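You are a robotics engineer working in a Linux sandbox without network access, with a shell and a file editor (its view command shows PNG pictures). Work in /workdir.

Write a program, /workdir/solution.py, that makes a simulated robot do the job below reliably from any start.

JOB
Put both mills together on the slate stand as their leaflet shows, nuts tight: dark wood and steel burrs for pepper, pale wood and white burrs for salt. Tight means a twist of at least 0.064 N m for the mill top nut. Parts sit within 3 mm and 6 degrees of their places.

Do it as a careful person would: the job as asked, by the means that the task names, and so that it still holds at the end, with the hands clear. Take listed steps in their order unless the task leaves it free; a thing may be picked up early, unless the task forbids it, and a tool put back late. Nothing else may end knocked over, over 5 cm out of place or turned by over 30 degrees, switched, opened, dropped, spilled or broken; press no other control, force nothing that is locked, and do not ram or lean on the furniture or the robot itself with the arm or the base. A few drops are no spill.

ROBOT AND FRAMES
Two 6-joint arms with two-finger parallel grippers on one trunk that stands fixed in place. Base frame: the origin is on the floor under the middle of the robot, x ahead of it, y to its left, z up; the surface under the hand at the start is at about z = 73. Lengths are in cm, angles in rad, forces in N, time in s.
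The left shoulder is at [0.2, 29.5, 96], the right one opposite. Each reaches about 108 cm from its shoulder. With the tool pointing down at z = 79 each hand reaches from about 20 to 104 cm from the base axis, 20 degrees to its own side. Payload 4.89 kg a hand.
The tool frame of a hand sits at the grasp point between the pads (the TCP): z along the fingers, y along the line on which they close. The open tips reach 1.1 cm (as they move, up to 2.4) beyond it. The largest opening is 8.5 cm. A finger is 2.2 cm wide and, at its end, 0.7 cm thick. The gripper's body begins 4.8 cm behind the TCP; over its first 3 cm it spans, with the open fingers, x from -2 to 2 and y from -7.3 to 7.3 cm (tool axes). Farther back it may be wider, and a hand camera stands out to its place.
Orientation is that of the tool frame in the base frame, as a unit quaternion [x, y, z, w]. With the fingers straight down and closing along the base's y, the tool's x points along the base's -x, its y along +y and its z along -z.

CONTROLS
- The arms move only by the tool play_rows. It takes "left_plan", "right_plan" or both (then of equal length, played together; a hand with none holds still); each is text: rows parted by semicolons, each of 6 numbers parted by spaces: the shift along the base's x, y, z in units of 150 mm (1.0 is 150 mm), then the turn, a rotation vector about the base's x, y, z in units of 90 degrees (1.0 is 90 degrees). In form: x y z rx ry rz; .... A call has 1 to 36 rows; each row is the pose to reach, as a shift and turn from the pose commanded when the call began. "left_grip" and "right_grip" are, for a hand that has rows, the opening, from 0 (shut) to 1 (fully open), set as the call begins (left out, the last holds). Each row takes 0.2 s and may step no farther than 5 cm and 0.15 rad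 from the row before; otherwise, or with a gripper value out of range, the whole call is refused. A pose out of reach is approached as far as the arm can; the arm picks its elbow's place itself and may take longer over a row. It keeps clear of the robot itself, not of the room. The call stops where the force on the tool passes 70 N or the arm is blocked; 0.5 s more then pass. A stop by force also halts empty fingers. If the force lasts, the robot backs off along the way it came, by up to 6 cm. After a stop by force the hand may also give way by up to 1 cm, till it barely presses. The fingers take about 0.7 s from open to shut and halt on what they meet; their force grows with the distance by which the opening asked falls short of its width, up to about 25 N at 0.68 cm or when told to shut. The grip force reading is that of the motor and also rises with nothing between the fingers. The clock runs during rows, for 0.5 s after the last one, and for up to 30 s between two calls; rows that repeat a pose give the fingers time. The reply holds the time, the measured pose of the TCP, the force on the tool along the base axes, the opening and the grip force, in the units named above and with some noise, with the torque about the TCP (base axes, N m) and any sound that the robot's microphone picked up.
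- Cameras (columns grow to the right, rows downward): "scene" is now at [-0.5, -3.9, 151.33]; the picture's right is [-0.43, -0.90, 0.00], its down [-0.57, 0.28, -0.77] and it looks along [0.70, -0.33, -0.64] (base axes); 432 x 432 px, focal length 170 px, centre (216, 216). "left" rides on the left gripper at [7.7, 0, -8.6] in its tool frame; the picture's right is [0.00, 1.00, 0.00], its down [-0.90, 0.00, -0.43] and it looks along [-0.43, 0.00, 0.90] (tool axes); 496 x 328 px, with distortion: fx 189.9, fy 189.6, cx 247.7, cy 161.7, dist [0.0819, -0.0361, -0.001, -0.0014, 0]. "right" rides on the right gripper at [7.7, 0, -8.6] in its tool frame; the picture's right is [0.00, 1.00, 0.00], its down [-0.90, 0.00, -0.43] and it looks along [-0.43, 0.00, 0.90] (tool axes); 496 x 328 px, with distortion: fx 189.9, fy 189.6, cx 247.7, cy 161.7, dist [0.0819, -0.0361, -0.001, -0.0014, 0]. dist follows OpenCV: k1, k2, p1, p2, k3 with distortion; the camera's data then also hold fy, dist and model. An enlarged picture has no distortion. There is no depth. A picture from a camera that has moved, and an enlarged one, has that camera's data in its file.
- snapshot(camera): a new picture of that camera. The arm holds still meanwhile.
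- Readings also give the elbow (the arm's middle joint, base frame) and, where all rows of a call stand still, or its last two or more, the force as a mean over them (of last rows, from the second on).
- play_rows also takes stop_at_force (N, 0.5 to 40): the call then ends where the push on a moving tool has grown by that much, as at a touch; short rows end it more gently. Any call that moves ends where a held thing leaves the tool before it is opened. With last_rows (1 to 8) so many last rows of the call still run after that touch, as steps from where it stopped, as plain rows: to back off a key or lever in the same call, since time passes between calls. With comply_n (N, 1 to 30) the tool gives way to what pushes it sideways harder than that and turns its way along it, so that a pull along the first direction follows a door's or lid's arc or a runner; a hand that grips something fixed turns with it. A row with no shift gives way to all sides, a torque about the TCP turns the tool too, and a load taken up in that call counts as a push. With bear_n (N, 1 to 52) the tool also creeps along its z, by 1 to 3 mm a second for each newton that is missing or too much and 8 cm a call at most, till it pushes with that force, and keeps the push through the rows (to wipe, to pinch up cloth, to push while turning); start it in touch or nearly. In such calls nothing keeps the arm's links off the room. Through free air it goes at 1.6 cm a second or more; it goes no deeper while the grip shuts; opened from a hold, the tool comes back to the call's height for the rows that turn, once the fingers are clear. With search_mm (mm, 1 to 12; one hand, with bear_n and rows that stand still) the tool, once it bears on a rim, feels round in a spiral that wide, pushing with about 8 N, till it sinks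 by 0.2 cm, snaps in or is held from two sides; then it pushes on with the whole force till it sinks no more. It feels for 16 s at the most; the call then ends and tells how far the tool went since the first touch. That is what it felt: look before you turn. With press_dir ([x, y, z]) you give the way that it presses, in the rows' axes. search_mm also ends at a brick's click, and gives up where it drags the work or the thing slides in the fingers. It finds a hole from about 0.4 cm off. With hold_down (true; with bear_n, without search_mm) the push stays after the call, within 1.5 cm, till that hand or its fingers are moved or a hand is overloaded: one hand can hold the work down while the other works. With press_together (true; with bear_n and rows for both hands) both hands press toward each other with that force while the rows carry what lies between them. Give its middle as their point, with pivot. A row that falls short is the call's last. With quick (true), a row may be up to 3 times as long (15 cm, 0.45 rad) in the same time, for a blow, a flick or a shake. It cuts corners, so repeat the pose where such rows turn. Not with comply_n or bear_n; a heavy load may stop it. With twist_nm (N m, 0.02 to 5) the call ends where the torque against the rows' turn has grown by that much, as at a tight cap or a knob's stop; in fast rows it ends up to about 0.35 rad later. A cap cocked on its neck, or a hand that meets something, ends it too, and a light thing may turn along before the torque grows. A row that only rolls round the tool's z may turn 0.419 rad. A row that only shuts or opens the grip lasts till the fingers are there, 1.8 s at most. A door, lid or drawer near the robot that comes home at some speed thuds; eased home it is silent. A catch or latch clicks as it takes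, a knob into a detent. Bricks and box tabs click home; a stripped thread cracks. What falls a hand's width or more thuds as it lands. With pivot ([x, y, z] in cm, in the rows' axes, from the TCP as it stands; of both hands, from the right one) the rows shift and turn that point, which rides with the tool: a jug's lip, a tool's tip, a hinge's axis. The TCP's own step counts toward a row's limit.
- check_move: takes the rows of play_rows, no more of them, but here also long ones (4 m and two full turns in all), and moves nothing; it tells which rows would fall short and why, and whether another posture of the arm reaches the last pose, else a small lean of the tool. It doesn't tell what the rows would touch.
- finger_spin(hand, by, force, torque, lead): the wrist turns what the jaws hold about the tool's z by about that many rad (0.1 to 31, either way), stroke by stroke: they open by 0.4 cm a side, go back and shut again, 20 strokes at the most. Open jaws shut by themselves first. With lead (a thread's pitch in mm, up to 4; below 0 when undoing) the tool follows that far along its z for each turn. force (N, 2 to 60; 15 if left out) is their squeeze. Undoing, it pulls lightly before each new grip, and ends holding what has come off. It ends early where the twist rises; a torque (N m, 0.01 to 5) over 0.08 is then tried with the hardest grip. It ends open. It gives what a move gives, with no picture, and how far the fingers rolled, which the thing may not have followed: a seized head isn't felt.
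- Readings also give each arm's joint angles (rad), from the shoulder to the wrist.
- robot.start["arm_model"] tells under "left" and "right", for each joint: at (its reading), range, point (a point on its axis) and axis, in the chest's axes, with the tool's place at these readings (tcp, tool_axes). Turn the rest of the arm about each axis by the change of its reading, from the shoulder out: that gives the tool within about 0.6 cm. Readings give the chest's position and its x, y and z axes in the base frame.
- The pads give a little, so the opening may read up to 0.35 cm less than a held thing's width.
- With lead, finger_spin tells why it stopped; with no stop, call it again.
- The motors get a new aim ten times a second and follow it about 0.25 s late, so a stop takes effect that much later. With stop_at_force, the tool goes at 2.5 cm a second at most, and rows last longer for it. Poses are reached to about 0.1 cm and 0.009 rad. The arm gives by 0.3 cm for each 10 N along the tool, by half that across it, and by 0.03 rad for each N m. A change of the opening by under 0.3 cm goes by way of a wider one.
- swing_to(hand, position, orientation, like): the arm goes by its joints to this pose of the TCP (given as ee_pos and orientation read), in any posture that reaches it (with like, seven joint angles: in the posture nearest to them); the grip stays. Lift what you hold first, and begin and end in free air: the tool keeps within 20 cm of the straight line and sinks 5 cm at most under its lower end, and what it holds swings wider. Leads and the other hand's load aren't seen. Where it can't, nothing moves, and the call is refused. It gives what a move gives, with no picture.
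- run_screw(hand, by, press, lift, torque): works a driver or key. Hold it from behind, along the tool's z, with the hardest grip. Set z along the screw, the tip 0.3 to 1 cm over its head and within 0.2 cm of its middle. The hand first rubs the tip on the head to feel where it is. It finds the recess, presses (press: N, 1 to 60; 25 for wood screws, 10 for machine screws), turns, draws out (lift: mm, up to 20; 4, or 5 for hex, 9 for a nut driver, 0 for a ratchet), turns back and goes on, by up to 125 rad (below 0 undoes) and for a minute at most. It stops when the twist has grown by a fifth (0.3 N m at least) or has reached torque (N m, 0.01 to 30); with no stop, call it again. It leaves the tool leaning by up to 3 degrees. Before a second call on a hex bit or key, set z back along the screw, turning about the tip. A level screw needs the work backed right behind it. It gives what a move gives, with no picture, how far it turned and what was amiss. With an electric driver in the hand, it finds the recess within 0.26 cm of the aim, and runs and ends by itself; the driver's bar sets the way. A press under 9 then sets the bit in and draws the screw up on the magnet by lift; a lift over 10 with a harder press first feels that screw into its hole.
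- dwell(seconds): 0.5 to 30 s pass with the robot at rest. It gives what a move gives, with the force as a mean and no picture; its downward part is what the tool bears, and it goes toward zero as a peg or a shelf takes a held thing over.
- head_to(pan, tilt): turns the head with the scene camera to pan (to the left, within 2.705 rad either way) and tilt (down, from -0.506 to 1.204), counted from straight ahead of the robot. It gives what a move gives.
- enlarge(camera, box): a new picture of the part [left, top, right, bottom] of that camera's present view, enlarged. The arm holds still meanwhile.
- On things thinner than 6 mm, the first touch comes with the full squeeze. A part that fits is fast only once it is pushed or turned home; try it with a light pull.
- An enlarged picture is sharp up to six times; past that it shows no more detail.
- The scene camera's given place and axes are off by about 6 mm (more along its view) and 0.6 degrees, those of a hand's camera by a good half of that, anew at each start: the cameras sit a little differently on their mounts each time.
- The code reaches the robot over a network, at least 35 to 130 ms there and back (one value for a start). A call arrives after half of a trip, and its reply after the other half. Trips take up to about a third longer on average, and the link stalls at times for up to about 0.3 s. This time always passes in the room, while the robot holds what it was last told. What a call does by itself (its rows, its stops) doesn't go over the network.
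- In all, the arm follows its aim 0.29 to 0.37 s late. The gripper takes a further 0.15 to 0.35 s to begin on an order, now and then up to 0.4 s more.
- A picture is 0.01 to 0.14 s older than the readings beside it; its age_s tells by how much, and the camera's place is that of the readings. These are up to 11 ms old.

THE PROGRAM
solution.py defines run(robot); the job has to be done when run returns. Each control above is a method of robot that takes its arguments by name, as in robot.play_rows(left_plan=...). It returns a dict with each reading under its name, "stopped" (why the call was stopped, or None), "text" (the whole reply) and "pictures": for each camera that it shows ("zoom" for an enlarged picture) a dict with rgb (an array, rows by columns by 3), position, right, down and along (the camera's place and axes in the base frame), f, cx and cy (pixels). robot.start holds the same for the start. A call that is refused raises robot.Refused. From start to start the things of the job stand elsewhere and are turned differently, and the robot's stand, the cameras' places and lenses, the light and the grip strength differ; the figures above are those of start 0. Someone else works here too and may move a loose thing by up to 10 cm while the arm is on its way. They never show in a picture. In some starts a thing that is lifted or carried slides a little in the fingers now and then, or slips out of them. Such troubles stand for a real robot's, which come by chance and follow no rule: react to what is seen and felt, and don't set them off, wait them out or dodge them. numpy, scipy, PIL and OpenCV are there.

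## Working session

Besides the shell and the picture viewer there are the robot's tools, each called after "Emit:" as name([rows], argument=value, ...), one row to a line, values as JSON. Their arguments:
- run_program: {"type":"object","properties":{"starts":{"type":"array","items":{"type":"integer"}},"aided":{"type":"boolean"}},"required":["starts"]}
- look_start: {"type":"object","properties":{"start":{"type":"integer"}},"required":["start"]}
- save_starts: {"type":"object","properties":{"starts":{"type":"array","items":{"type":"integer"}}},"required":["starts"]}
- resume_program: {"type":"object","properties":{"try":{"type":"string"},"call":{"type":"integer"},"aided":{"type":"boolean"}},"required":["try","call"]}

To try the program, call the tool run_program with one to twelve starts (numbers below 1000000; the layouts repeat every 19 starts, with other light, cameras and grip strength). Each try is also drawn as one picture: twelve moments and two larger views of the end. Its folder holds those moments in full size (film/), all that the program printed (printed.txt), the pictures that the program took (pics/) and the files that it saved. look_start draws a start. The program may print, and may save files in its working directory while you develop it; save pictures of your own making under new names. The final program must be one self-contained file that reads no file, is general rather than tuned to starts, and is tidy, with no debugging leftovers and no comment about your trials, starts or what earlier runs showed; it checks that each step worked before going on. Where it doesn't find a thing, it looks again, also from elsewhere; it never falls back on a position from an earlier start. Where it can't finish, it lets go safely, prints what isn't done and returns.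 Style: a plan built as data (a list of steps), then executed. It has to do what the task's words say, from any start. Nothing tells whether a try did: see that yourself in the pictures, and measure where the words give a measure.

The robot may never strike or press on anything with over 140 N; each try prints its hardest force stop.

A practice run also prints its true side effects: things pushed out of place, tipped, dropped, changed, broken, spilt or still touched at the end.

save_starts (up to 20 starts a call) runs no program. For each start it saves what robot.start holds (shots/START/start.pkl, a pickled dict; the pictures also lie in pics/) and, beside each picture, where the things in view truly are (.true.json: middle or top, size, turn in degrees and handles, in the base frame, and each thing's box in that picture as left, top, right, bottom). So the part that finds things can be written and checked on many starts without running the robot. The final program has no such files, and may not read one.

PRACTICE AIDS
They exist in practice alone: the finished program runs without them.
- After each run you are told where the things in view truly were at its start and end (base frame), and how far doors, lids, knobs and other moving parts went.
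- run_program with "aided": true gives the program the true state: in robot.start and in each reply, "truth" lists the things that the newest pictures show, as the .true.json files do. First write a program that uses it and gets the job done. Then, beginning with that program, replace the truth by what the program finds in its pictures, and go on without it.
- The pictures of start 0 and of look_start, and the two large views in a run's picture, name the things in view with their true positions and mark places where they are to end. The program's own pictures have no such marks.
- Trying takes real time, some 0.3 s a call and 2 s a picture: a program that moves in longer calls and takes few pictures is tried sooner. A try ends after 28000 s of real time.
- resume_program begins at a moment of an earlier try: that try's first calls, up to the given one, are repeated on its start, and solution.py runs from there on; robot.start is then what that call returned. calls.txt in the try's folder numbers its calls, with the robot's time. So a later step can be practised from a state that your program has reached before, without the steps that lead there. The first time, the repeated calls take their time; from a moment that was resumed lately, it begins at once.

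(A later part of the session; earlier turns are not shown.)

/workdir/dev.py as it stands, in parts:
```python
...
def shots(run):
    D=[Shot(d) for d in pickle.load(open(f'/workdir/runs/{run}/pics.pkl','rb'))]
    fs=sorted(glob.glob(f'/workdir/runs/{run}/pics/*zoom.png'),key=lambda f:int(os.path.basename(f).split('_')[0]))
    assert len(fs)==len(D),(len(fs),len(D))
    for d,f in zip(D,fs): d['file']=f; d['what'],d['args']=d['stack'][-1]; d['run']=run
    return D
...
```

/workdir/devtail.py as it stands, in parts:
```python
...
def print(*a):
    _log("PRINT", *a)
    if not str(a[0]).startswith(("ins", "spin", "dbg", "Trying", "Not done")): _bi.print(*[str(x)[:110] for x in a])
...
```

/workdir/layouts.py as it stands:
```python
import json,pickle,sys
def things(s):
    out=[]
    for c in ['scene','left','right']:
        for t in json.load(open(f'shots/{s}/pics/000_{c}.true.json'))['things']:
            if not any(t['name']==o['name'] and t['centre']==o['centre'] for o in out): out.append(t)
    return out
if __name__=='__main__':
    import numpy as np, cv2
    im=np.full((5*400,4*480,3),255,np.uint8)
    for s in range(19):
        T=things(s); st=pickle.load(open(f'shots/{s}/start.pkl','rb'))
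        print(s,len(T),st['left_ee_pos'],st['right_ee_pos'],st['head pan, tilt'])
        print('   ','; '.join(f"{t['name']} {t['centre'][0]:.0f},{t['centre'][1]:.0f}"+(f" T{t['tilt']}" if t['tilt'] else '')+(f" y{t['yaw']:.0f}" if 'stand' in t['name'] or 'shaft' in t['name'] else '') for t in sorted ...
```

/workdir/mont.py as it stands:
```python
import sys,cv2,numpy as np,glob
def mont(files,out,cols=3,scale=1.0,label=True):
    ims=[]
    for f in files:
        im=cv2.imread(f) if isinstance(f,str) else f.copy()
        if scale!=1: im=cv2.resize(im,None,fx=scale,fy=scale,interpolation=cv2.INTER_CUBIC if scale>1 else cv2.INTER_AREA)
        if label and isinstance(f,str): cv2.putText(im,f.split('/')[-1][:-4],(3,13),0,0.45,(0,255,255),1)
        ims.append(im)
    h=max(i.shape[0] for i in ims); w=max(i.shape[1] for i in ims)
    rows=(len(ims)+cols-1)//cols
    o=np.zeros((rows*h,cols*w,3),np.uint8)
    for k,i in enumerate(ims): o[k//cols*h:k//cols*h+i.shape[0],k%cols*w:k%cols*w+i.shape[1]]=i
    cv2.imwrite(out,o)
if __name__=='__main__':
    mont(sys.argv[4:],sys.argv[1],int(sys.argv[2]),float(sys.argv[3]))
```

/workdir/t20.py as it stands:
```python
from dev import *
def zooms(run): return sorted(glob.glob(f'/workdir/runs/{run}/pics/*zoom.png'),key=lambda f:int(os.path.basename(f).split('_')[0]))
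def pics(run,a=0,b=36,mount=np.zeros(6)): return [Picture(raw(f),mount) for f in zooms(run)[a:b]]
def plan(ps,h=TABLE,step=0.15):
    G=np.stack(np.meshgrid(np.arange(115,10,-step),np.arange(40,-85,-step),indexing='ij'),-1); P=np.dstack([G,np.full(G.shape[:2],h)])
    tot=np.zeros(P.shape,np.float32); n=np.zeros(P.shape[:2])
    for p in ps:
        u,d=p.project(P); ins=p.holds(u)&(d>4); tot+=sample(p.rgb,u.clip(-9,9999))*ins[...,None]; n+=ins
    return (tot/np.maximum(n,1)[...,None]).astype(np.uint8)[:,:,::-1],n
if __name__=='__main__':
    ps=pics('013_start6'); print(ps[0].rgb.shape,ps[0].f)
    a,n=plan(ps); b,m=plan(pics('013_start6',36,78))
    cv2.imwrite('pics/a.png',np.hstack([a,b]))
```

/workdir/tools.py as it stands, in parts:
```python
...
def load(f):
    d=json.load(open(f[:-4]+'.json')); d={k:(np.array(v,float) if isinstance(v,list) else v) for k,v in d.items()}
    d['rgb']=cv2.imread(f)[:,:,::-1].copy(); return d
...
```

```bash
cd /workdir && cat src/g_job.py
```

```text
# ---------------------------------------------------------------- the job

MILLS = {  # the boss of each, and its parts in the leaflet's order
    "pepper": (-1, [FOOT_RING, STEEL_SHAFT, STEEL_RING, BURR_SPRING, DARK_BODY, TOP_BEARING, DARK_HEAD, TOP_NUT]),
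    "salt": (1, [FOOT_RING, WHITE_SHAFT, WHITE_RING, BURR_SPRING, PALE_BODY, TOP_BEARING, PALE_HEAD, TOP_NUT]),
}
LEFT_PARK = np.array([40.0, 52.0, 108.0])
TILES = [[u, v, u + 156, v + 103] for v in (0, 85) for u in (22, 170, 318)]
# Two sets of poses (x, y, z, and yaw and tilt in degrees) from which the whole table is seen.
OVERVIEW = [(42, -30, 111, 0, 0), (60, -30, 111, 0, 0), (78, -30, 111, 0, -10), (78, -2, 111, 0, -10),
            (60, -2, 111, 0, 0), (42, -2, 111, 0, 0)]
CROSS_VIEW = [(38, -16, 107, 0, 8), (50, -42, 107, -80, 0), (80, -40, 108, -60, -8), (74, -16, 107, 0, 0),
              (74, 8, 107, 70, 0), (48, 8, 107, 85, 0)]
ROUNDS = [(OVERVIEW, 0.9), (CROSS_VIEW, 0.8), (OVERVIEW, 0.6)]  # with the least merit that is worth a close look
NUDGES = [(0, 0), (0.18, 0), (-0.18, 0), (0, 0.15), (0, -0.15), (0.36, 0), (-0.36, 0)]  # where a part does not enter
TWIST = 0.1      # N m
ATTEMPTS = 14    # at one step
PATIENCE = 3600  # s for the whole job


class Job:
    def __init__(self, robot):
        self.robot = robot
        self.hand = Hand(robot)
        self.bench = Bench(MILLS.values())
        self.chance = np.random.default_rng(0)
        self.troubles = 0      # in the present step
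        self.last_seen = None  # the part that was last looked at from nearby

    # ------------------------------------------------ moving and looking

    def travel(self, goal):
        hand = self.hand
        for corner in route(hand.pose, goal, hand.width, self.bench.solids(), hand.load):
            hand.move(corner)

    def tour(self, point, size, wishes, subjects=()):
        """Visit poses that show a point; things at the places of the subjects are not taken to hide it."""
        hand, things = self.hand, self.bench.solids()
        bearing = np.arctan2(*(point - SHOULDER)[1::-1]) + min(0.2 * self.troubles, 0.6) * self.chance.uniform(-1, 1)
        wishes = [(bearing + rad(yaw), rad(elevation), distance) for yaw, elevation, distance in wishes]
        blinds = [thing for thing in things if all(flat_distance(thing.origin, s.origin) > 0.5 for s in subjects)]
        poses = sorted(viewpoints(point, size, wishes, things, blinds, hand.width), key=lambda pose: pose[3])
        if poses and hand.pose[3] > (poses[0][3] + poses[-1][3]) / 2:
            poses.reverse()
        for pose in poses:
            self.travel(pose)
            yield

    def close_ups(self, thing, elevation, border, subjects=()):
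        """Pictures of a thing from nearby, from one side and then from another."""
        point, size = thing.middle, max(thing.shape.radius, thing.shape.height / 2)
        for _ in self.tour(point, size, [(yaw, elevation, 18 + size) for yaw in (40, -40)], [thing, *subjects]):
            yield self.hand.picture(point, size + border)

    def examine(self, part):
        self.bench.inspect(part, list(self.close_ups(part, 52, 2.2)))
        self.last_seen = part

    def open_wide(self):
        """Rise above the mills and open the fingers, so that they hide little."""
        hand = self.hand
        hand.move(shifted(hand.pose, UP * max(TABLE + ROD_TIP + 8 - hand.place[2], 0)))
        hand.grip(8.5)

    def photograph_table(self, stations):
        self.open_wide()
        pictures = []
        for x, y, z, yaw, tilt in stations:
            self.travel(np.array([x, y, z, rad(yaw), rad(tilt)]))
            pictures += [self.hand.enlarge(box) for box in TILES]
        return pictures

    def photograph_around(self, point):
        self.open_wide()
        point = np.r_[point[:2], TABLE + 1]
        return [self.hand.picture(point, 13) for _ in self.tour(point, 3, [(-55, 62, 38), (0, 88, 38), (55, 62, 38)])]

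    def measure_stand(self):
        """Take the stand's exact place; while it is bare, also the error of the camera's mount."""
        hand, bench, stand = self.hand, self.bench, self.bench.stand
        wishes = [(-80, 64, 20), (-35, 48, 38), (0, 85, 29), (25, 48, 20), (80, 64, 20)]
        views = self.tour(stand.at(z=BOSS_TOP), 5, wishes, [stand])
        if any(bench.fitted.values()):
            pictures = [hand.picture(stand.at(z=STAND_TOP), 10) for _ in views]
            stand.put(*refine(STAND, stand.origin, stand.frame, pictures, FLAT + [swing(UP, 8)], 0.45, 0.15)[:2], True)
        else:
            hand.mount = bench.calibrate([(hand.picture(bench.boss(side), 3), side) for _ in views for side in bench.fitted])

    def search(self, pictures, least):
        """Bring what is known into line with new pictures, and look closely at what they leave in doubt."""
        bench = self.bench
        if bench.gone(bench.stand, pictures) and bench.find_stand(pictures):
            self.measure_stand()
        for thing in bench.holders + bench.loose:
            if bench.gone(thing, pictures):
                thing.lose()
        bench.find_holders(pictures)
        for batch in bench.propose(pictures, least):
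            for part, worth in sorted(batch, key=lambda entry: entry[0].origin[1]):
                if self.troubles or worth < 1.2 or part.axis[2] < 0.99 or part.origin[2] > TABLE + 1:
                    self.examine(part)

    def find(self, kind, side):
        """Look for lost parts of a kind: round their last places, then over the whole table.

        Returns a part that turns out to have fallen into its place."""
        bench = self.bench
        parts = [part for part in bench.loose if part.kind is kind]
        for part in parts:
            if not part.sure and part.origin is not None:
                place = part.middle
                self.search(self.photograph_around(place), 0.8)
                if not part.sure and flat_distance(place, bench.boss(side)) < 3 and self.seated(part, side):
                    return part
        for number, (stations, least) in enumerate(ROUNDS):
            if (any if number else all)(part.sure for part in parts):
                return None
            self.search(self.photograph_table(stations), least)
        if not any(part.sure for part in parts):
            raise Lost(f"the {kind.name} is nowhere to be seen")

    def seated(self, part, side):
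        """Whether a part is in its place on a mill. If it is only near that place, this is noted in the part."""
        bench, kind, shape = self.bench, part.kind, part.shape
        seat, pictures = Thing(shape, bench.boss(side, kind.seat), bench.stand.frame, kind), []
        for picture in self.close_ups(seat, 42, 1.5, [bench.stand]):
            pictures.append(picture)
            ways = [slide(UP)] if shape.speckled else [slide(UP), slide(picture.axes[:, 0])]
            origin, _, score = refine(shape, seat.origin, seat.frame, pictures, ways, 0.9, 0.15, 0.03)
            print("dbg glance", kind.name, (origin - seat.origin).round(2), round(score, 2))
            if score > 0.18 if shape.speckled else score > 0.36 and np.abs(origin - seat.origin).max() < 0.2:
                return True
        if shape.speckled:
            return False
        origin, frame, _ = refine(shape, seat.origin + 0.3 * UP, seat.frame, pictures, SPACE, (0.4, 0.4, 0.8), 0.2, 0.03)
        origin, frame, score = refine(shape, origin, frame, pictures, all_ways(shape, frame), 0.16, 0.08, 0.015)
        miss = Thing(shape, origin, frame).middle - seat.middle
        print("dbg seated", kind.name, miss.round(2), round(score, 2), round(np.degrees(angle_between(frame[:, 2], UP)), 1))
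        if score < 0.26:
            return False
        if np.hypot(*miss[:2]) < 0.35 and abs(miss[2]) < 0.25 and angle_between(frame[:, 2], UP) < rad(7):
            return True
        part.put(origin, frame, exact=True)
        self.last_seen = part
        return False

    # ------------------------------------------------ taking and putting

    def best(self, options, ending):
        """The grasp that costs least together with its ending. After troubles, others get their chance."""
        least, chosen = np.inf, None
        for grasp in sorted(options, key=lambda grasp: grasp.cost):
            if grasp.cost < least:
                total = grasp.cost + ending(grasp)[0] + self.chance.uniform(0, 0.3 * max(self.troubles - 1, 0))
                least, chosen = (total, grasp) if total < least else (least, chosen)
        return chosen

    def choose(self, kind, seat):
        """A grasp with which a part of this kind can go to its seat; failing that, one that helps toward it.

        Returns the grasp and whether it is of the first sort."""
        bench = self.bench
        parts = [part for part in bench.loose if part.sure and part.kind is kind]
        parts = [part for part in parts if bench.on_mill(part)] or parts
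        covers = [other for part in parts for other in bench.standing_on(part)]
        options = [grasp for part in parts if not bench.standing_on(part) for grasp in grasps(part, bench.solids())]
        direct = [grasp for grasp in options if abs(pitch_of(grasp.load)) < (rad(2) if kind is TOP_NUT else STEEPEST)]
        grasp = self.best(direct, lambda grasp: release(grasp.load, seat, bench.solids([grasp.part])))
        if grasp:
            return grasp, True
        if not options:
            others = covers or [other for part in parts for other in in_the_way(part, bench)]
            options = [grasp for other in others for grasp in grasps(other, bench.solids())]

        def ending(grasp):
            things = bench.solids([grasp.part])
            return setting_down(grasp.load, free_spot(grasp.part.middle, things), things)

        grasp = self.best(options, ending)
        if not grasp:
            for part in parts:
                part.lose()
            raise Stuck(f"the fingers cannot get at the {kind.name}")
        return grasp, False

    def take(self, grasp):
        hand, bench, part, kind = self.hand, self.bench, grasp.part, grasp.part.kind
        self.travel(shifted(grasp.pose, BACK * grasp.back))
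        hand.grip(kind.width + GAPE)
        exact, origin = part.exact, part.origin
        part.lose()
        if part is not self.last_seen:
            size = max(part.shape.radius, part.shape.height / 2)
            origin = bench.sighted(part, [hand.picture(part.middle, size + 1.5)], 0.3 if exact else 0.7)
            if origin is None:
                raise Stuck(f"the {kind.name} is no longer where it was")
        if not exact:
            grasp.pose, part.origin = shifted(grasp.pose, origin - part.origin), origin
        self.last_seen = None
        near = shifted(grasp.pose, 0.6 * grasp.back)
        if hand.feel(near, 6, 0.5):
            raise Stuck(f"something is in the way to the {kind.name}")
        hand.aim(near)
        hand.feel(grasp.pose, 6, 0.2)
        hand.grip(kind.width - (0.4 if kind is BURR_SPRING else 0.7))
        if not hand.holds(kind):
            raise Stuck(f"the fingers missed the {kind.name}")
        hand.load = Thing(part.shape, (part.origin - hand.place) @ hand.frame * (1, 0, 1), hand.frame.T @ part.frame, kind)
        hand.part = part
        rise = TABLE + ROD_TIP + 1 - part.origin[2] if bench.on_mill(part) else LIFT
        if hand.feel(shifted(grasp.pose, rise * UP), 12, 0.5):
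            hand.grip(kind.width + GAPE)
            raise Stuck(f"the {kind.name} does not come up")

    def follow_slide(self):
        """See whether the load, which hangs upright, has slid down in the fingers."""
        hand, held = self.hand, self.hand.carried()
        if not held.shape.speckled:
            picture = hand.picture(held.middle, max(held.shape.radius, held.shape.height / 2) + 0.8)
            origin, _, score = refine(held.shape, held.origin - 0.3 * UP, held.frame, [picture], [slide(UP)], 0.7, 0.1, 0.02)
            print("dbg slide", held.kind.name, round(origin[2] - held.origin[2], 2), round(score, 2))
            if score > 0.25 and origin[2] < held.origin[2] - 0.2:
                hand.load.origin = (origin - hand.place) @ hand.frame

    def let_go(self):
        hand = self.hand
        hand.grip(hand.width + GAPE)
        hand.move(shifted(hand.pose, LIFT * UP))

    def set_down(self):
        """Put the held part on a free spot of the table, and see how it has come to rest."""
        hand, things = self.hand, self.bench.solids()
        near = hand.place + min(4 * self.troubles, 12) * heading(self.chance.uniform(0, 2 * np.pi))
        cost, pose = setting_down(hand.load, free_spot(near, things), things)
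        if not np.isfinite(cost):
            raise Stuck(f"there is no room to put the {hand.load.kind.name} down")
        self.travel(shifted(pose, LIFT * UP))
        hand.feel(pose, 4)
        part, held = hand.part, hand.carried()
        self.let_go()
        frame = min(attitudes(part.kind), key=lambda frame: angle_between(frame[:, 2], held.axis))
        part.put(resting(part.shape, frame, np.r_[held.middle[:2], TABLE]), frame)
        self.examine(part)

    def insert(self, side):
        """Lower the held part onto its mill, as far as the fingers can take it."""
        hand, bench = self.hand, self.bench
        kind, seat = hand.load.kind, bench.boss(side, hand.load.kind.seat)
        yaws, twists = YAWS[::3], [0]
        if kind.shape is SHAFT:
            square = np.arctan2(*(frames_of(np.r_[0, 0, 0, 0, pitch_of(hand.load)]) @ hand.load.frame)[1::-1, 0])
            yaws = wrap(bench.stand.yaw - square, np.pi / 2) + np.pi / 2 * np.arange(-2, 3)
            twists = rad([0, 11, -11, 22, -22, 33, -33, 45])
        cost, low = release(hand.load, seat, bench.solids(), yaws)
        if not np.isfinite(cost):
            raise Stuck(f"there is no room to put the {kind.name} on")
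        rise = (low[:3] + frames_of(low) @ hand.load.origin - seat)[2]
        mouth = TABLE + (BOSS_TOP, FOOT_RING.seat + FOOT.height, ROD_TIP)[min(len(bench.fitted[side]), 2)] - seat[2]
        self.travel(shifted(low, UP * (mouth + 2 - rise)))
        for (along, across), twist in itertools.product(NUDGES[:3 if len(twists) > 1 else None], twists):
            if not twist:
                self.follow_slide()
            yaw = low[3] + twist
            spot = seat + turn(UP, yaw) @ (along, across, 0)
            above, goal = (poses_at(spot + UP * height, hand.load.origin, yaw, low[4])[0]
                           for height in (mouth + 0.5, rise if rise > 0.1 else -0.25))
            hand.move(above)
            hand.aim(above, hand.load.origin)
            touched = hand.feel(goal, *((3, 0.08) if kind is TOP_NUT else (5, 0.2)))
            left = hand.carried().origin[2] - seat[2]
            print("ins", kind.name, side, "rise", round(rise, 2), "left", round(left, 2), touched, np.degrees(low[3:]).round(), along, across, twist)
            if not touched or left < max(kind.fall, 0.45) or kind is TOP_NUT:  # lifting a nut would draw its shaft out
                return
            hand.feel(shifted(hand.pose, UP * (above[2] - hand.place[2])), 12, 0.5)
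        hand.move(shifted(above, 1.6 * UP))
        raise Stuck(f"the {kind.name} does not go on")

    def loosen(self, nut, side):
        """Come down round a nut that is on its rod but not home, and turn it back a little."""
        hand = self.hand
        pose = np.r_[self.bench.boss(side)[:2], nut.origin[2] + TOP_NUT.reach + tip_reach(TOP_NUT.width), 0, 0]
        self.travel(shifted(pose, LIFT * UP))
        hand.grip(TOP_NUT.width + GAPE)
        nut.lose()
        hand.feel(pose, 6)
        hand.read(self.robot.finger_spin(hand="right", by=-5, force=25, lead=-1.0))

    def screw(self, side):
        """Turn down the nut between the fingers, keeping it over its boss. Tells whether it has become tight."""
        hand = self.hand
        hand.load = None
        place = self.bench.boss(side, TOP_NUT.seat + 0.6 + tip_reach(TOP_NUT.width))
        for _ in range(5):
            hand.read(self.robot.finger_spin(hand="right", by=25, force=25, torque=TWIST, lead=1.0))
            if hand.stopped:
                return "twist" in hand.stopped
            hand.aim(np.r_[place, hand.pose[3], 0], 1.5 * UP)
        return False

    # ------------------------------------------------ the steps; each tells whether it is done

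    def park_left_hand(self):
        place = np.array(self.hand.reply["left_ee_pos"], float)
        count = int(np.linalg.norm(LEFT_PARK - place) / 3) + 2
        rows = [row((LEFT_PARK - place) * min(k / count, 1)) for k in range(1, count + 3)]
        self.hand.read(self.robot.play_rows(left_plan="; ".join(rows)))
        return np.linalg.norm(self.hand.reply["left_ee_pos"] - LEFT_PARK) < 3

    def survey(self):
        bench = self.bench
        bench.stand.lose()
        pictures = self.photograph_table(OVERVIEW)
        bench.find_room(pictures)
        if not (bench.find_stand(pictures) or bench.find_stand(self.photograph_table(CROSS_VIEW))):
            raise Stuck("the stand is not to be seen")
        self.measure_stand()
        for picture in pictures:
            picture.remount(self.hand.mount)
        bench.find_room(pictures)
        self.search(pictures, 0.9)
        return True

    def fit(self, side, kind):
        bench, hand = self.bench, self.hand
        if hand.load:
            self.set_down()
        part = self.find(kind, side)
        if part:
            if kind is not TOP_NUT:
                return bench.add(part, side)
            part.put(bench.boss(side, kind.seat), PLAIN)
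        started = [part for part in bench.loose if part.sure and part.kind is kind is TOP_NUT and part.axis[2] > 0.9
                   and flat_distance(part.origin, bench.boss(side)) < 0.45]
        if started:
            part = started[0]
            self.loosen(part, side)
        else:
            grasp, direct = self.choose(kind, bench.boss(side, kind.seat))
            part = grasp.part
            if grasp.cost > 2.3 and not part.exact:
                self.examine(part)
                return False
            self.take(grasp)
            if not direct:
                return False
            self.insert(side)
        tight = kind is not TOP_NUT or self.screw(side)
        part.origin, part.frame = bench.boss(side, kind.seat), PLAIN
        bench.fitted[side].append(kind)
        try:
            self.let_go()
            seated = self.seated(part, side)
        finally:
            bench.fitted[side].pop()
        if seated and tight:
            return bench.add(part, side)
        raise Stuck(f"the {kind.name} is not {'tight' if seated else 'in its place'}")

    def clear_hands(self):
        hand = self.hand
        if hand.load and self.troubles:
            hand.feel(shifted(hand.pose, (TABLE - hand.place[2]) * UP), 4)
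            self.let_go()
        elif hand.load:
            self.set_down()
        self.travel(HOME)
        return True

    def perform(self, step):
        """Try a step until it is done. After a trouble, an empty hand first opens and backs off."""
        self.troubles, shaken = 0, False
        for _ in range(ATTEMPTS):
            try:
                if shaken and not self.hand.load:
                    self.let_go()
                shaken = False
                if step.action(self, *step.arguments):
                    return
            except (Stuck, self.robot.Refused) as trouble:
                print(f"Trying again: {trouble}.")
                self.troubles, shaken = self.troubles + 1, True
            if self.hand.time > PATIENCE:
                break
        raise Lost("it did not work after many tries")


@dataclass
class Step:
    what: str
    action: object
    arguments: tuple = ()


def make_plan():
    plan = [Step("move the left hand aside", Job.park_left_hand), Step("find the stand and the parts", Job.survey)]
    for layer in range(8):
        plan += [Step(f"fit the {kinds[layer].name} of the {mill} mill", Job.fit, (side, kinds[layer]))
                 for mill, (side, kinds) in MILLS.items()]
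    return plan + [Step("take the hand away", Job.clear_hands)]


def run(robot):
    job, plan = Job(robot), make_plan()
    for number, step in enumerate(plan):
        try:
            job.perform(step)
        except Lost as trouble:
            print(f"Could not {step.what}: {trouble}.")
            print("Not done:", "; ".join(undone.what for undone in plan[number:]))
            with contextlib.suppress(Lost):
                job.perform(plan[-1])
            return
    print("Both mills are together and their nuts are tight.")
```

```bash
cd /workdir && cat devtail.py stress.py dev.py t27.py show.sh; nproc; free -g; df -h /workdir
```

```text
# ================================================================ development only
import pickle as _pickle, sys as _sys, time as _time, functools as _ft, traceback as _tb, builtins as _bi
np.set_printoptions(precision=2, suppress=True, linewidth=200)
_LOG = open("log.txt", "w"); _S = dict(calls=0, t=0, stack=[], job=None, pics=[], n=0)
def _log(*a): _bi.print(f"[{_S['calls']} t{_S['t']:.0f}]", *a, file=_LOG, flush=True)
def print(*a):
    _log("PRINT", *a)
    if not str(a[0]).startswith(("ins", "spin", "dbg", "Trying", "Not done")): _bi.print(*[str(x)[:110] for x in a])
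class _Robot:
    def __init__(s, r): s.r = r; s.start = r.start; s.Refused = r.Refused
    def __getattr__(s, name):
        def call(**k):
            rep = getattr(s.r, name)(**k); _S['calls'] += 1; _S['t'] = rep.get('t', _S['t'])
            if name == 'enlarge':
                j = _S['job']; h = j.hand; z = rep['pictures']['zoom']
                _S['pics'].append(dict(call=_S['calls'], stack=list(_S['stack']), truth=rep.get('truth'), place=h.place, frame=h.frame, mount=h.mount, eye=z['position'],
                    load=h.load and (h.load.kind.name, h.load.origin, h.load.frame), stand=(j.bench.stand.origin, j.bench.stand.frame), width=h.width,
                    fitted={a: [k.name for k in b] for a, b in j.bench.fitted.items()}))
            elif name != 'play_rows' or rep.get('stopped') or 'right_grip' in k:
                _log('   ', name, {a: b for a, b in k.items() if 'plan' not in a}, rep['right_ee_pos'], 'w', rep['right_width'], 'gf', rep.get('right_grip_force'), 'f', rep['right_ft_force'], 'm', rep['right_moment'], (rep.get('stopped') or '')[:130], {a: b for a, b in rep.items() if a in ('fingers rolled', 'strokes')})
            if name != 'enlarge' and 'sound' in rep.get('text', ''): _log('   SOUND', [l for l in rep['text'].split('\n') if 'sound' in l])
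            return rep
        return call
def _brief(a):
    if isinstance(a, Thing): return f"<{a.kind.name if a.kind else 'thing'} {None if a.origin is None else a.middle} z{0 if a.frame is None else a.axis[2]:.2f}>"
    if isinstance(a, Grasp): return f'G[c{a.cost:.1f} {_brief(a.part)} {_brief(a.pose)} pitch{np.degrees(pitch_of(a.load)):.0f}]'
    if isinstance(a, np.ndarray) and a.ndim == 2: return ''
    if isinstance(a, float): return f'{a:.2f}'
    if isinstance(a, Kind): return a.name
    if isinstance(a, np.ndarray) and a.shape == (5,): return f"pose{a[:3]}{np.degrees(a[3:]).round()}"
    if isinstance(a, (list, tuple)): return '(' + ', '.join(_brief(x) for x in a) + ')' if len(a) < 5 else f'list{len(a)}'
    return '' if isinstance(a, (Job, Bench, Picture)) else str(a)
def _wrap(cls, name, after=None):
    f = getattr(cls, name); static = isinstance(cls.__dict__[name], staticmethod)
    def g(*a, **k):
        text = ' '.join(_brief(x) for x in a); _S['stack'].append((name, text)); t = _time.process_time()
        if cls is Job: _log(' ' * len(_S['stack']) + name, text)
        try:
            r = f(*a, **k)
            if r is not None or after: _log(' ' * len(_S['stack']) + name, text if cls is not Job else '', '->', _brief(r) if r is not None else '', after(*a) if after else '', f'cpu{_time.process_time() - t:.0f}')
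            return r
        finally: _S['stack'].pop()
    setattr(cls, name, staticmethod(g) if static else g)
for _n in [n for n, f in vars(Job).items() if callable(f) and n not in ('__init__', 'travel', 'tour', 'close_ups', 'best', 'perform', 'open_wide')]: _wrap(Job, _n)
_wrap(Bench, 'sighted', lambda *a: '.'); _wrap(Bench, 'find_stand'); _wrap(Bench, 'inspect', lambda b, p, q: _brief(p)); _wrap(Bench, '_search'); _wrap(Bench, '_accept')
_wrap(Bench, 'find_room', lambda b, *a: [w.origin for w in b.walls] + [b.leaflet.origin])
_init = Job.__init__
def _init2(s, robot): _init(s, robot); _S['job'] = s
Job.__init__ = _init2
_run = run
PATIENCE = 2500
def run(robot):
    try: _run(_Robot(robot))
    except Exception: _log(_tb.format_exc()); _bi.print(_tb.format_exc()[-600:])
    import resource; _log('END MB', resource.getrusage(0).ru_maxrss // 1024, 'cpu', round(_time.process_time()))
    _pickle.dump(_S['pics'], open('pics.pkl', 'wb'))

# ---- development only: forced drops
import os as _os
_rng = np.random.default_rng(int.from_bytes(_os.urandom(4), "big")); _armed = [False]
_insert = Job.insert
def _insert2(s, side):
    h = s.hand
    if _armed[0]:
        _armed[0] = False; boss = s.bench.boss(side); way = unit((boss - h.place) * (1, 1, 0))
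        for _ in range(20):
            pose = shifted(h.pose, _rng.uniform(0, 0.6) * (boss - h.place) * (1, 1, 0) + _rng.uniform(3, 11) * UP)
            if _rng.random() < 0.6: pose[4] += _rng.uniform(-0.6, 0.6)
            rows = shifted(pose, np.array([0.5, 1.5, 3, 4.6, 6.2])[:, None] * way)
            if gaps(np.r_[[pose], rows], h.width + 1.5, s.bench.solids(), h.load).min() > 2: break
        else: return _insert(s, side)
        _log('DROP', h.load.kind.name, _brief(pose)); s.travel(pose)
        h.play(rows, right_grip=min((h.width + 1.2) / 8.5, 1))
    return _insert(s, side)
Job.insert = _insert2
def _run(robot):
    global PATIENCE
    job, plan = Job(robot), make_plan(); job.perform(plan[0]); job.perform(plan[1]); res = []
    first = int(_rng.integers(2))
    for m in (first, 1 - first):
        for step in plan[2 + m:-1:2]:
            t = job.hand.time
            if t > 1650: break
            _armed[0] = a = _rng.random() < 0.6; PATIENCE = t + 650
            try: job.perform(step); ok = True
            except Lost as e: ok = False; _log('LOST', e)
            _log('RESULT', step.what, a, ok, round(job.hand.time - t))
            if a or not ok: res.append(f"{step.arguments[1].name} {'ok' if ok else 'FAIL'} {job.hand.time - t:.0f}")
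            if not ok: break
    PATIENCE = 9999; job.perform(plan[-1]); _bi.print('; '.join(res))
import json,cv2,numpy as np,glob,pickle,os,time,sys
np.set_printoptions(precision=3,suppress=True,linewidth=170)
for f in sorted(glob.glob('/workdir/src/*.py')): exec(compile(open(f).read(),f,'exec'))
from mont import mont
def raw(f):
    d=json.load(open(f[:-4]+'.json')); d={k:(np.array(v,float) if isinstance(v,list) else v) for k,v in d.items()}
    d['rgb']=cv2.imread(f)[:,:,::-1].copy(); return d
def draw(pic,items,scale=2,im=None,col=(0,255,0)):
    if im is None: im=cv2.resize(np.ascontiguousarray(pic.rgb[:,:,::-1]),None,fx=scale,fy=scale,interpolation=cv2.INTER_CUBIC)
    for shape,o,F in items:
        P,T,w=shape.edges(o,F,pic.eye,96)
        u,z=pic.project(P)
        for q,ww in zip((u+0.5)*scale-0.5,w):
            if np.all(np.abs(q)<5000): cv2.circle(im,(int(round(q[0])),int(round(q[1]))),0 if scale<2 else 1,col if ww>0.75 else (255,128,0),-1)
    return im
MOUNTS=pickle.load(open('/workdir/mounts.pkl','rb'))
def survey(st,cal=True):
    return [Picture(raw(f),MOUNTS[st] if cal else np.zeros(6)) for f in sorted(glob.glob(f'/workdir/runs/010_start{st}/pics/*zoom.png'))[:24]]
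def truth(st):
    from layouts import things
    T=pickle.load(open(f'/workdir/runs/010_start{st}/truth.pkl','rb'))
    for t in things(st):
        if not any(t['name']==o['name'] and np.linalg.norm(np.array(t['centre'])-o['centre'])<0.5 for o in T): T.append(t)
    return T

NAME={'steel burr shaft':STEEL_SHAFT,'ceramic burr shaft':WHITE_SHAFT,'steel burr ring':STEEL_RING,'ceramic burr ring':WHITE_RING,'foot ring':FOOT_RING,'burr spring':BURR_SPRING,'pepper mill body':DARK_BODY,'salt mill body':PALE_BODY,'top bearing':TOP_BEARING,'pepper mill head':DARK_HEAD,'salt mill head':PALE_HEAD,'mill top nut':TOP_NUT}
KIND={k.name:k for k in NAME.values()}
import re,itertools
class Shot(dict):
    __getattr__=dict.get
    def pic(s): return Picture(raw(s['file']),s['mount'])
def shots(run):
    D=[Shot(d) for d in pickle.load(open(f'/workdir/runs/{run}/pics.pkl','rb'))]
    fs=sorted(glob.glob(f'/workdir/runs/{run}/pics/*zoom.png'),key=lambda f:int(os.path.basename(f).split('_')[0]))
    assert len(fs)==len(D),(len(fs),len(D))
    for d,f in zip(D,fs): d['file']=f; d['what'],d['args']=d['stack'][-1]; d['run']=run
    return D
def groups(run,what):
    out=[]
    for k,g in itertools.groupby(shots(run),key=lambda d:(d.what,d.args,str(d.stack[:-1]))):
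        if k[0]==what: out.append(list(g))
    return out
def parse(args):
    m=re.search(r'<([a-z ]+) \[([^\]]*)\] z(\S+)>',args); return KIND[m[1]],np.array(m[2].split(),float),float(m[3])
# table of the drops of a stress run, with the true resting state; saves drops.pkl
from dev import *
R=[]
for run in sorted(os.path.basename(p) for p in glob.glob(f'/workdir/runs/{sys.argv[1]}_start*')):
    L=open(f'/workdir/runs/{run}/log.txt').read().split('\n'); D=shots(run)
    for i,l in enumerate(L):
        m=re.match(r'\[(\d+) t(\d+)\] PRINT Trying again: the (.*) slipped',l)
        if not m: continue
        call=int(m[1]); k=KIND[m[3]]; res=next((x for x in L[i:] if 'RESULT' in x),'- - -').split()[-2:]
        forced=any('DROP' in x for x in L[max(i-4,0):i])
        before=[d for d in D if d.call<call][-1]; after=[d for d in D if d.call>call and d.what=='photograph_around'][:3]
        old=[t for d in D if d.call<call for t in d.truth or [] if NAME.get(t['name']) is k]
        later=[d for d in D if d.call>call]
        new=[t for d in later[:45] for t in d.truth or [] if NAME.get(t['name']) is k and not any(np.linalg.norm(np.subtract(t['centre'],o['centre']))<0.25 for o in old)]
        first,last=(new[0],[t for t in new if np.linalg.norm(np.subtract(t['centre'],new[0]['centre']))<9][:3][-1]) if new else (None,None)
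        print(run[4:],call,k.name,'forced' if forced else 'REAL',res,*((first['centre'],first['tilt'],'' if first['centre']==last['centre'] else last['centre']) if new else ('?',)))
        R.append(dict(run=run,call=call,kind=k.name,truth=first,ok=res[0],files=[d.file for d in after]))
pickle.dump(R,open(f'/workdir/drops{sys.argv[1]}.pkl','wb'))
#!/bin/sh
# show.sh run pattern : the log from the DROP of that part up to its RESULT, briefly
awk -v p="$2" '/DROP/ && $0~p {on=1} on{print} on&&/RESULT/{on=0; print "-----"}' runs/$1/log.txt | grep -vE "play_rows \{'right_grip|let_go|_accept  \(\) |dbg slide|  fit  |find  |photograph_|sighted <(thing|None).*-> \[|SOUND" | grep -vE "sighted .* 0.60 -> \[" | sed -E 's/ +/ /g; s/stopped in row ([0-9]+) \(right hand\): /STOP\1 /; s/the force on the tool changed.*//; s/cpu[0-9]+//' | cut -c1-${3:-200}
2
               total        used        free      shared  buff/cache   available
Mem:               3           0           3           0           0           3
Swap:              0           0           0
Filesystem      Size  Used Avail Use% Mounted on
/dev/vda        252G  2.9G   79G   4% /
```

```bash
cd /workdir && export OMP_NUM_THREADS=1 && python t27.py 015 && python - <<'E'
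import pickle
R=pickle.load(open('/workdir/drops015.pkl','rb'))
print(R[0])
E
cat mont.py
```

```text
start38 81 foot ring forced ['False', '688'] [60.6, -18.0, 75.2] 39 
start39 167 spring forced ['True', '117'] [52.7, -14.0, 74.1] 0 
start39 219 dark body forced ['True', '116'] [61.3, -2.4, 76.8] 0 
start39 342 top nut forced ['True', '324'] [56.4, -12.8, 74.0] 90 
start39 423 white burr shaft forced ['False', '659'] [77.4, -28.5, 75.1] 85 
start40 101 steel burr shaft forced ['False', '723'] [74.2, -24.6, 75.9] 83 
start40 386 foot ring forced ['True', '203'] [59.7, -23.8, 73.8] 180 
start40 485 white burr ring forced ['True', '187'] [70.7, -46.3, 73.6] 0 
start40 568 spring forced ['True', '141'] [76.7, 0.7, 74.1] 0 
start40 620 pale body forced ['True', '133'] [53.5, -35.8, 75.5] 91 
start40 672 top bearing forced ['True', '143'] [76.2, -12.0, 73.8] 0 
start41 97 steel burr shaft forced ['False', '680'] [80.4, -24.7, 75.1] 79 
start41 383 foot ring forced ['True', '181'] [53.8, -40.2, 73.8] 0 
start41 463 white burr shaft forced ['False', '674'] [78.8, -37.6, 75.3] 102 
start42 112 steel burr shaft forced ['True', '205'] [78.3, -11.6, 73.7] 93 
start42 231 steel burr ring forced ['True', '174'] [62.3, -29.2, 73.6] 0 
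start42 385 top nut forced ['True', '275'] [57.4, -28.0, 73.8] 0 
start42 444 foot ring forced ['True', '120'] [63.8, -12.7, 73.8] 0 
start42 500 white burr shaft forced ['True', '501'] [85.0, -28.8, 75.0] 80 
start43 133 steel burr ring forced ['True', '186'] [57.8, -3.0, 73.6] 180 
start43 214 spring forced ['True', '206'] [71.9, -15.8, 75.7] 0 
start43 294 dark body forced ['True', '130'] [64.8, -1.6, 75.5] 91 
start43 346 top bearing forced ['True', '126'] [44.6, -18.5, 73.8] 0 
start43 431 top nut forced ['True', '304'] [43.2, -23.0, 73.8] 0 
start43 534 white burr shaft forced ['True', '583'] [74.8, -20.9, 74.5] 101 
start45 155 spring forced ['True', '134'] [51.8, -42.5, 73.6] 90 
start45 255 dark head forced ['False', '681'] [58.3, -0.2, 74.7] 180 
start45 523 foot ring forced ['False', '383'] [48.7, -43.2, 75.5] 126 
start46 76 foot ring forced ['True', '159'] [67.6, -13.9, 74.7] 24 
start46 140 steel burr shaft forced ['False', '674'] [69.2, -18.2, 74.7] 82 
start46 425 white burr shaft forced ['True', '676'] [76.0, -33.3, 75.1] 78 
start47 77 foot ring forced ['True', '147'] [50.9, -46.2, 73.8] 0 
start47 192 spring forced ['True', '204'] [67.0, -12.4, 73.6] 90 
start47 347 top nut forced ['True', '286'] [48.9, -23.0, 73.8] 180 
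start47 432 white burr shaft forced ['False', '576'] [62.6, -28.8, 73.7] 93 
start48 104 white burr shaft forced ['False', '720'] [72.5, -32.7, 76.2] 69 
start48 428 steel burr shaft forced ['False', '685'] [65.8, -15.7, 73.7] 93 
start49 78 foot ring forced ['True', '146'] [49.6, -34.6, 73.8] 0 
start49 196 spring forced ['True', '140'] [61.8, -40.4, 74.1] 0 
start49 250 pale body forced ['True', '134'] [63.5, -32.7, 75.4] 91 
start49 332 pale head forced ['False', '667'] [45.6, -37.7, 74.7] 180 
start49 629 foot ring forced ['True', '161'] [49.2, -33.4, 73.8] 0 
start49 690 steel burr shaft REAL ['True', '165'] [58.6, -16.0, 73.7] 93 
start54 124 white burr ring forced ['True', '125'] [51.6, -37.4, 73.6] 0 
start54 215 pale body forced ['True', '129'] [47.3, -45.9, 76.8] 0 
start54 274 top bearing forced ['True', '130'] [61.5, 3.4, 73.8] 180 
start54 332 pale head forced ['True', '112'] [40.3, -55.4, 74.7] 0 
start54 417 foot ring REAL ['True', '594'] [57.2, -27.1, 75.3] 44 
start54 445 foot ring forced ['True', '594'] [57.2, -27.1, 75.3] 44 
start54 686 foot ring REAL ['True', '594'] [52.9, -10.5, 73.8] 0 
start54 765 steel burr shaft forced ['False', '828'] [70.0, -34.0, 75.3] 93 
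{'run': '015_start38', 'call': 81, 'kind': 'foot ring', 'truth': {'name': 'foot ring', 'centre': [60.6, -18.0, 75.2], 'size': [5.0, 5.0, 1.6], 'yaw': -64.0, 'tilt': 39, 'foot_top_z': [72.3, 78.0]}, 'ok': 'False', 'files': ['/workdir/runs/015_start38/pics/102_zoom.png', '/workdir/runs/015_start38/pics/105_zoom.png', '/workdir/runs/015_start38/pics/108_zoom.png']}
import sys,cv2,numpy as np,glob
def mont(files,out,cols=3,scale=1.0,label=True):
    ims=[]
    for f in files:
        im=cv2.imread(f) if isinstance(f,str) else f.copy()
        if scale!=1: im=cv2.resize(im,None,fx=scale,fy=scale,interpolation=cv2.INTER_CUBIC if scale>1 else cv2.INTER_AREA)
        if label and isinstance(f,str): cv2.putText(im,f.split('/')[-1][:-4],(3,13),0,0.45,(0,255,255),1)
        ims.append(im)
    h=max(i.shape[0] for i in ims); w=max(i.shape[1] for i in ims)
    rows=(len(ims)+cols-1)//cols
    o=np.zeros((rows*h,cols*w,3),np.uint8)
    for k,i in enumerate(ims): o[k//cols*h:k//cols*h+i.shape[0],k%cols*w:k%cols*w+i.shape[1]]=i
    cv2.imwrite(out,o)
if __name__=='__main__':
    mont(sys.argv[4:],sys.argv[1],int(sys.argv[2]),float(sys.argv[3]))
```

```bash
cd /workdir && export OMP_NUM_THREADS=1 && cat t22.py | head -40; python - <<'E'
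from dev import *
D=shots('015_start39')
d=[d for d in D if d.call>423][1]
for t in d.truth: print(t)
print(d.fitted,d.stand)
import collections
print(collections.Counter(t['name'] for d in D for t in d.truth or []))
E
```

```text
# offline first survey on the 013/012 pictures
from t20 import *
from layouts import things
import resource
KINDS=[k for _,ks in MILLS.values() for k in ks]
RUNS={st:f'013_start{st}' for st in (0,1,3,4,9,11,13,15,16,6,7,18)}; RUNS.update({2:'012_start2',5:'012_start5'})
def first(st,run=None):
    run=run or RUNS[st]; ps=pics(run); B=Bench(MILLS.values()); B.fitted={-1:[],1:[]}; t=[time.time()]
    B.find_room(ps); B.find_stand(ps); t.append(time.time())
    a=78 if run in('013_start6','013_start7') else 36
    m=None if run=='013_start18' else B.calibrate(list(zip(pics(run,a,a+10),[-1,1]*5)))
    if m is not None:
        for p in ps: p.remount(m)
    B.find_room(ps); B.find_holders(ps); t.append(time.time())
    W={}
    for batch in B.propose(ps,0.9): W.update(batch); t.append(time.time())
    t.append(time.time())
    T=truth(st) if st<12 else things(st)
    S=[t for t in T if 'stand' in t['name']][0]
    print(st,'t',np.diff(t).round(0),'MB',resource.getrusage(0).ru_maxrss//1024,'walls',[w.origin[:2].round(1).tolist() for w in B.walls],'stand',((B.stand.origin-S['centre'])[:2].round(2),round(np.degrees(B.stand.yaw)-S['yaw'],1)),m is not None,'hold',[h.sure and round(np.degrees(h.yaw)) for h in B.holders])
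    out=[]
    for p in B.loose:
        if not p.sure: out.append('MISSING '+p.kind.name); continue
        c=[t for t in T if NAME.get(t['name']) is p.kind]
        d=min([np.linalg.norm(p.middle-t['centre']) for t in c]+[99])
        if d>0.4 or W[p]<1.2 or p.axis[2]<.99: out.append(f'{p.kind.name} {p.middle.round(1)} d{d:.2f} m{W[p]:.2f} z{p.axis[2]:.1f}')
    print('    ',len(T),out)
    pickle.dump([(x.origin,x.frame,x.sure) for x in [B.leaflet,B.stand,*B.holders]]+[[(p.kind.name,p.origin,p.frame,p.sure) for p in B.loose],[(w.origin,w.frame) for w in B.walls],m],open(f'/workdir/bench{st}.pkl','wb'))
def bench(st):
    B=Bench(MILLS.values()); D=pickle.load(open(f'/workdir/bench{st}.pkl','rb')); B.fitted={-1:[],1:[]}
    for x,d in zip([B.leaflet,B.stand,*B.holders],D): x.origin,x.frame,x.sure=d
    B.loose=[Thing(KIND[n].shape,o,f,KIND[n],s) for n,o,f,s in D[-3]]
    B.walls=[Thing(WALL,o,f,sure=True) for o,f in D[-2]]
    return B
if __name__=='__main__':
    for st in map(int,sys.argv[1:]): first(st)
{'name': 'slate mill stand', 'centre': [65.9, -22.9, 74.6], 'size': [18.4, 9.6, 3.2], 'yaw': -93.0, 'tilt': 0, 'foot_top_z': [73.0, 76.2]}
{'name': 'foot ring', 'centre': [65.7, -27.4, 76.2], 'size': [5.0, 5.0, 1.6], 'yaw': 87.0, 'tilt': 0, 'foot_top_z': [75.4, 77.0]}
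{'name': 'steel burr ring', 'centre': [66.1, -18.3, 77.1], 'size': [3.6, 3.6, 1.2], 'yaw': 33.0, 'tilt': 0, 'foot_top_z': [76.5, 77.7]}
{'name': 'burr spring', 'centre': [66.0, -18.3, 78.8], 'size': [1.2, 1.1, 2.2], 'yaw': 85.0, 'tilt': 0, 'foot_top_z': [77.7, 79.9]}
{'name': 'pepper mill body', 'centre': [66.1, -18.3, 80.8], 'size': [5.0, 5.0, 7.6], 'yaw': 86.0, 'tilt': 0, 'foot_top_z': [77.0, 84.6]}
{'name': 'top bearing', 'centre': [68.0, -3.1, 73.8], 'size': [3.2, 3.2, 1.7], 'yaw': 16.0, 'tilt': 0, 'foot_top_z': [73.0, 74.7]}
{'name': 'pepper mill head', 'centre': [66.1, -18.2, 86.3], 'size': [4.9, 4.9, 3.4], 'yaw': -101.0, 'tilt': 0, 'foot_top_z': [84.6, 88.0]}
{'name': 'foot ring', 'centre': [66.1, -18.3, 76.2], 'size': [5.0, 5.0, 1.6], 'yaw': 95.0, 'tilt': 0, 'foot_top_z': [75.4, 77.0]}
{'name': 'ceramic burr shaft', 'centre': [77.4, -28.5, 75.1], 'size': [2.0, 2.0, 13.3], 'yaw': -89.0, 'tilt': 85, 'foot_top_z': [73.3, 76.9]}
{'name': 'ceramic burr ring', 'centre': [70.4, -36.9, 73.6], 'size': [3.6, 3.6, 1.2], 'yaw': -173.0, 'tilt': 0, 'foot_top_z': [73.0, 74.2]}
{'name': 'burr spring', 'centre': [73.5, -30.2, 74.1], 'size': [1.2, 1.1, 2.2], 'yaw': 150.0, 'tilt': 0, 'foot_top_z': [73.0, 75.2]}
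{'name': 'salt mill body', 'centre': [41.8, -47.4, 76.8], 'size': [5.0, 5.0, 7.6], 'yaw': 19.0, 'tilt': 0, 'foot_top_z': [73.0, 80.6]}
{'name': 'top bearing', 'centre': [66.1, -18.2, 84.6], 'size': [3.2, 3.2, 1.7], 'yaw': -158.0, 'tilt': 0, 'foot_top_z': [83.8, 85.5]}
{'name': 'salt mill head', 'centre': [71.5, -47.3, 74.7], 'size': [4.9, 4.9, 3.4], 'yaw': 21.0, 'tilt': 0, 'foot_top_z': [73.0, 76.4]}
{'name': 'mill top nut', 'centre': [56.4, -12.8, 74.0], 'size': [2.0, 1.9, 1.6], 'yaw': -6.0, 'tilt': 90, 'foot_top_z': [72.7, 75.2]}
{'name': 'mill top nut', 'centre': [66.1, -18.3, 88.8], 'size': [2.0, 1.9, 1.6], 'yaw': -94.0, 'tilt': 0, 'foot_top_z': [88.0, 89.6]}
{-1: ['foot ring', 'steel burr shaft', 'steel burr ring', 'spring', 'dark body', 'top bearing', 'dark head', 'top nut'], 1: ['foot ring']} (array([ 65.891, -22.817,  73.   ]), array([[-0.046,  0.999,  0.   ],
       [-0.999, -0.046,  0.   ],
       [ 0.   ,  0.   ,  1.   ]]))
Counter({'foot ring': 358, 'burr spring': 358, 'top bearing': 358, 'mill top nut': 327, 'slate mill stand': 179, 'steel burr ring': 179, 'pepper mill body': 179, 'pepper mill head': 179, 'ceramic burr shaft': 179, 'ceramic burr ring': 179, 'salt mill body': 179, 'salt mill head': 179, 'steel burr shaft': 31})
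```

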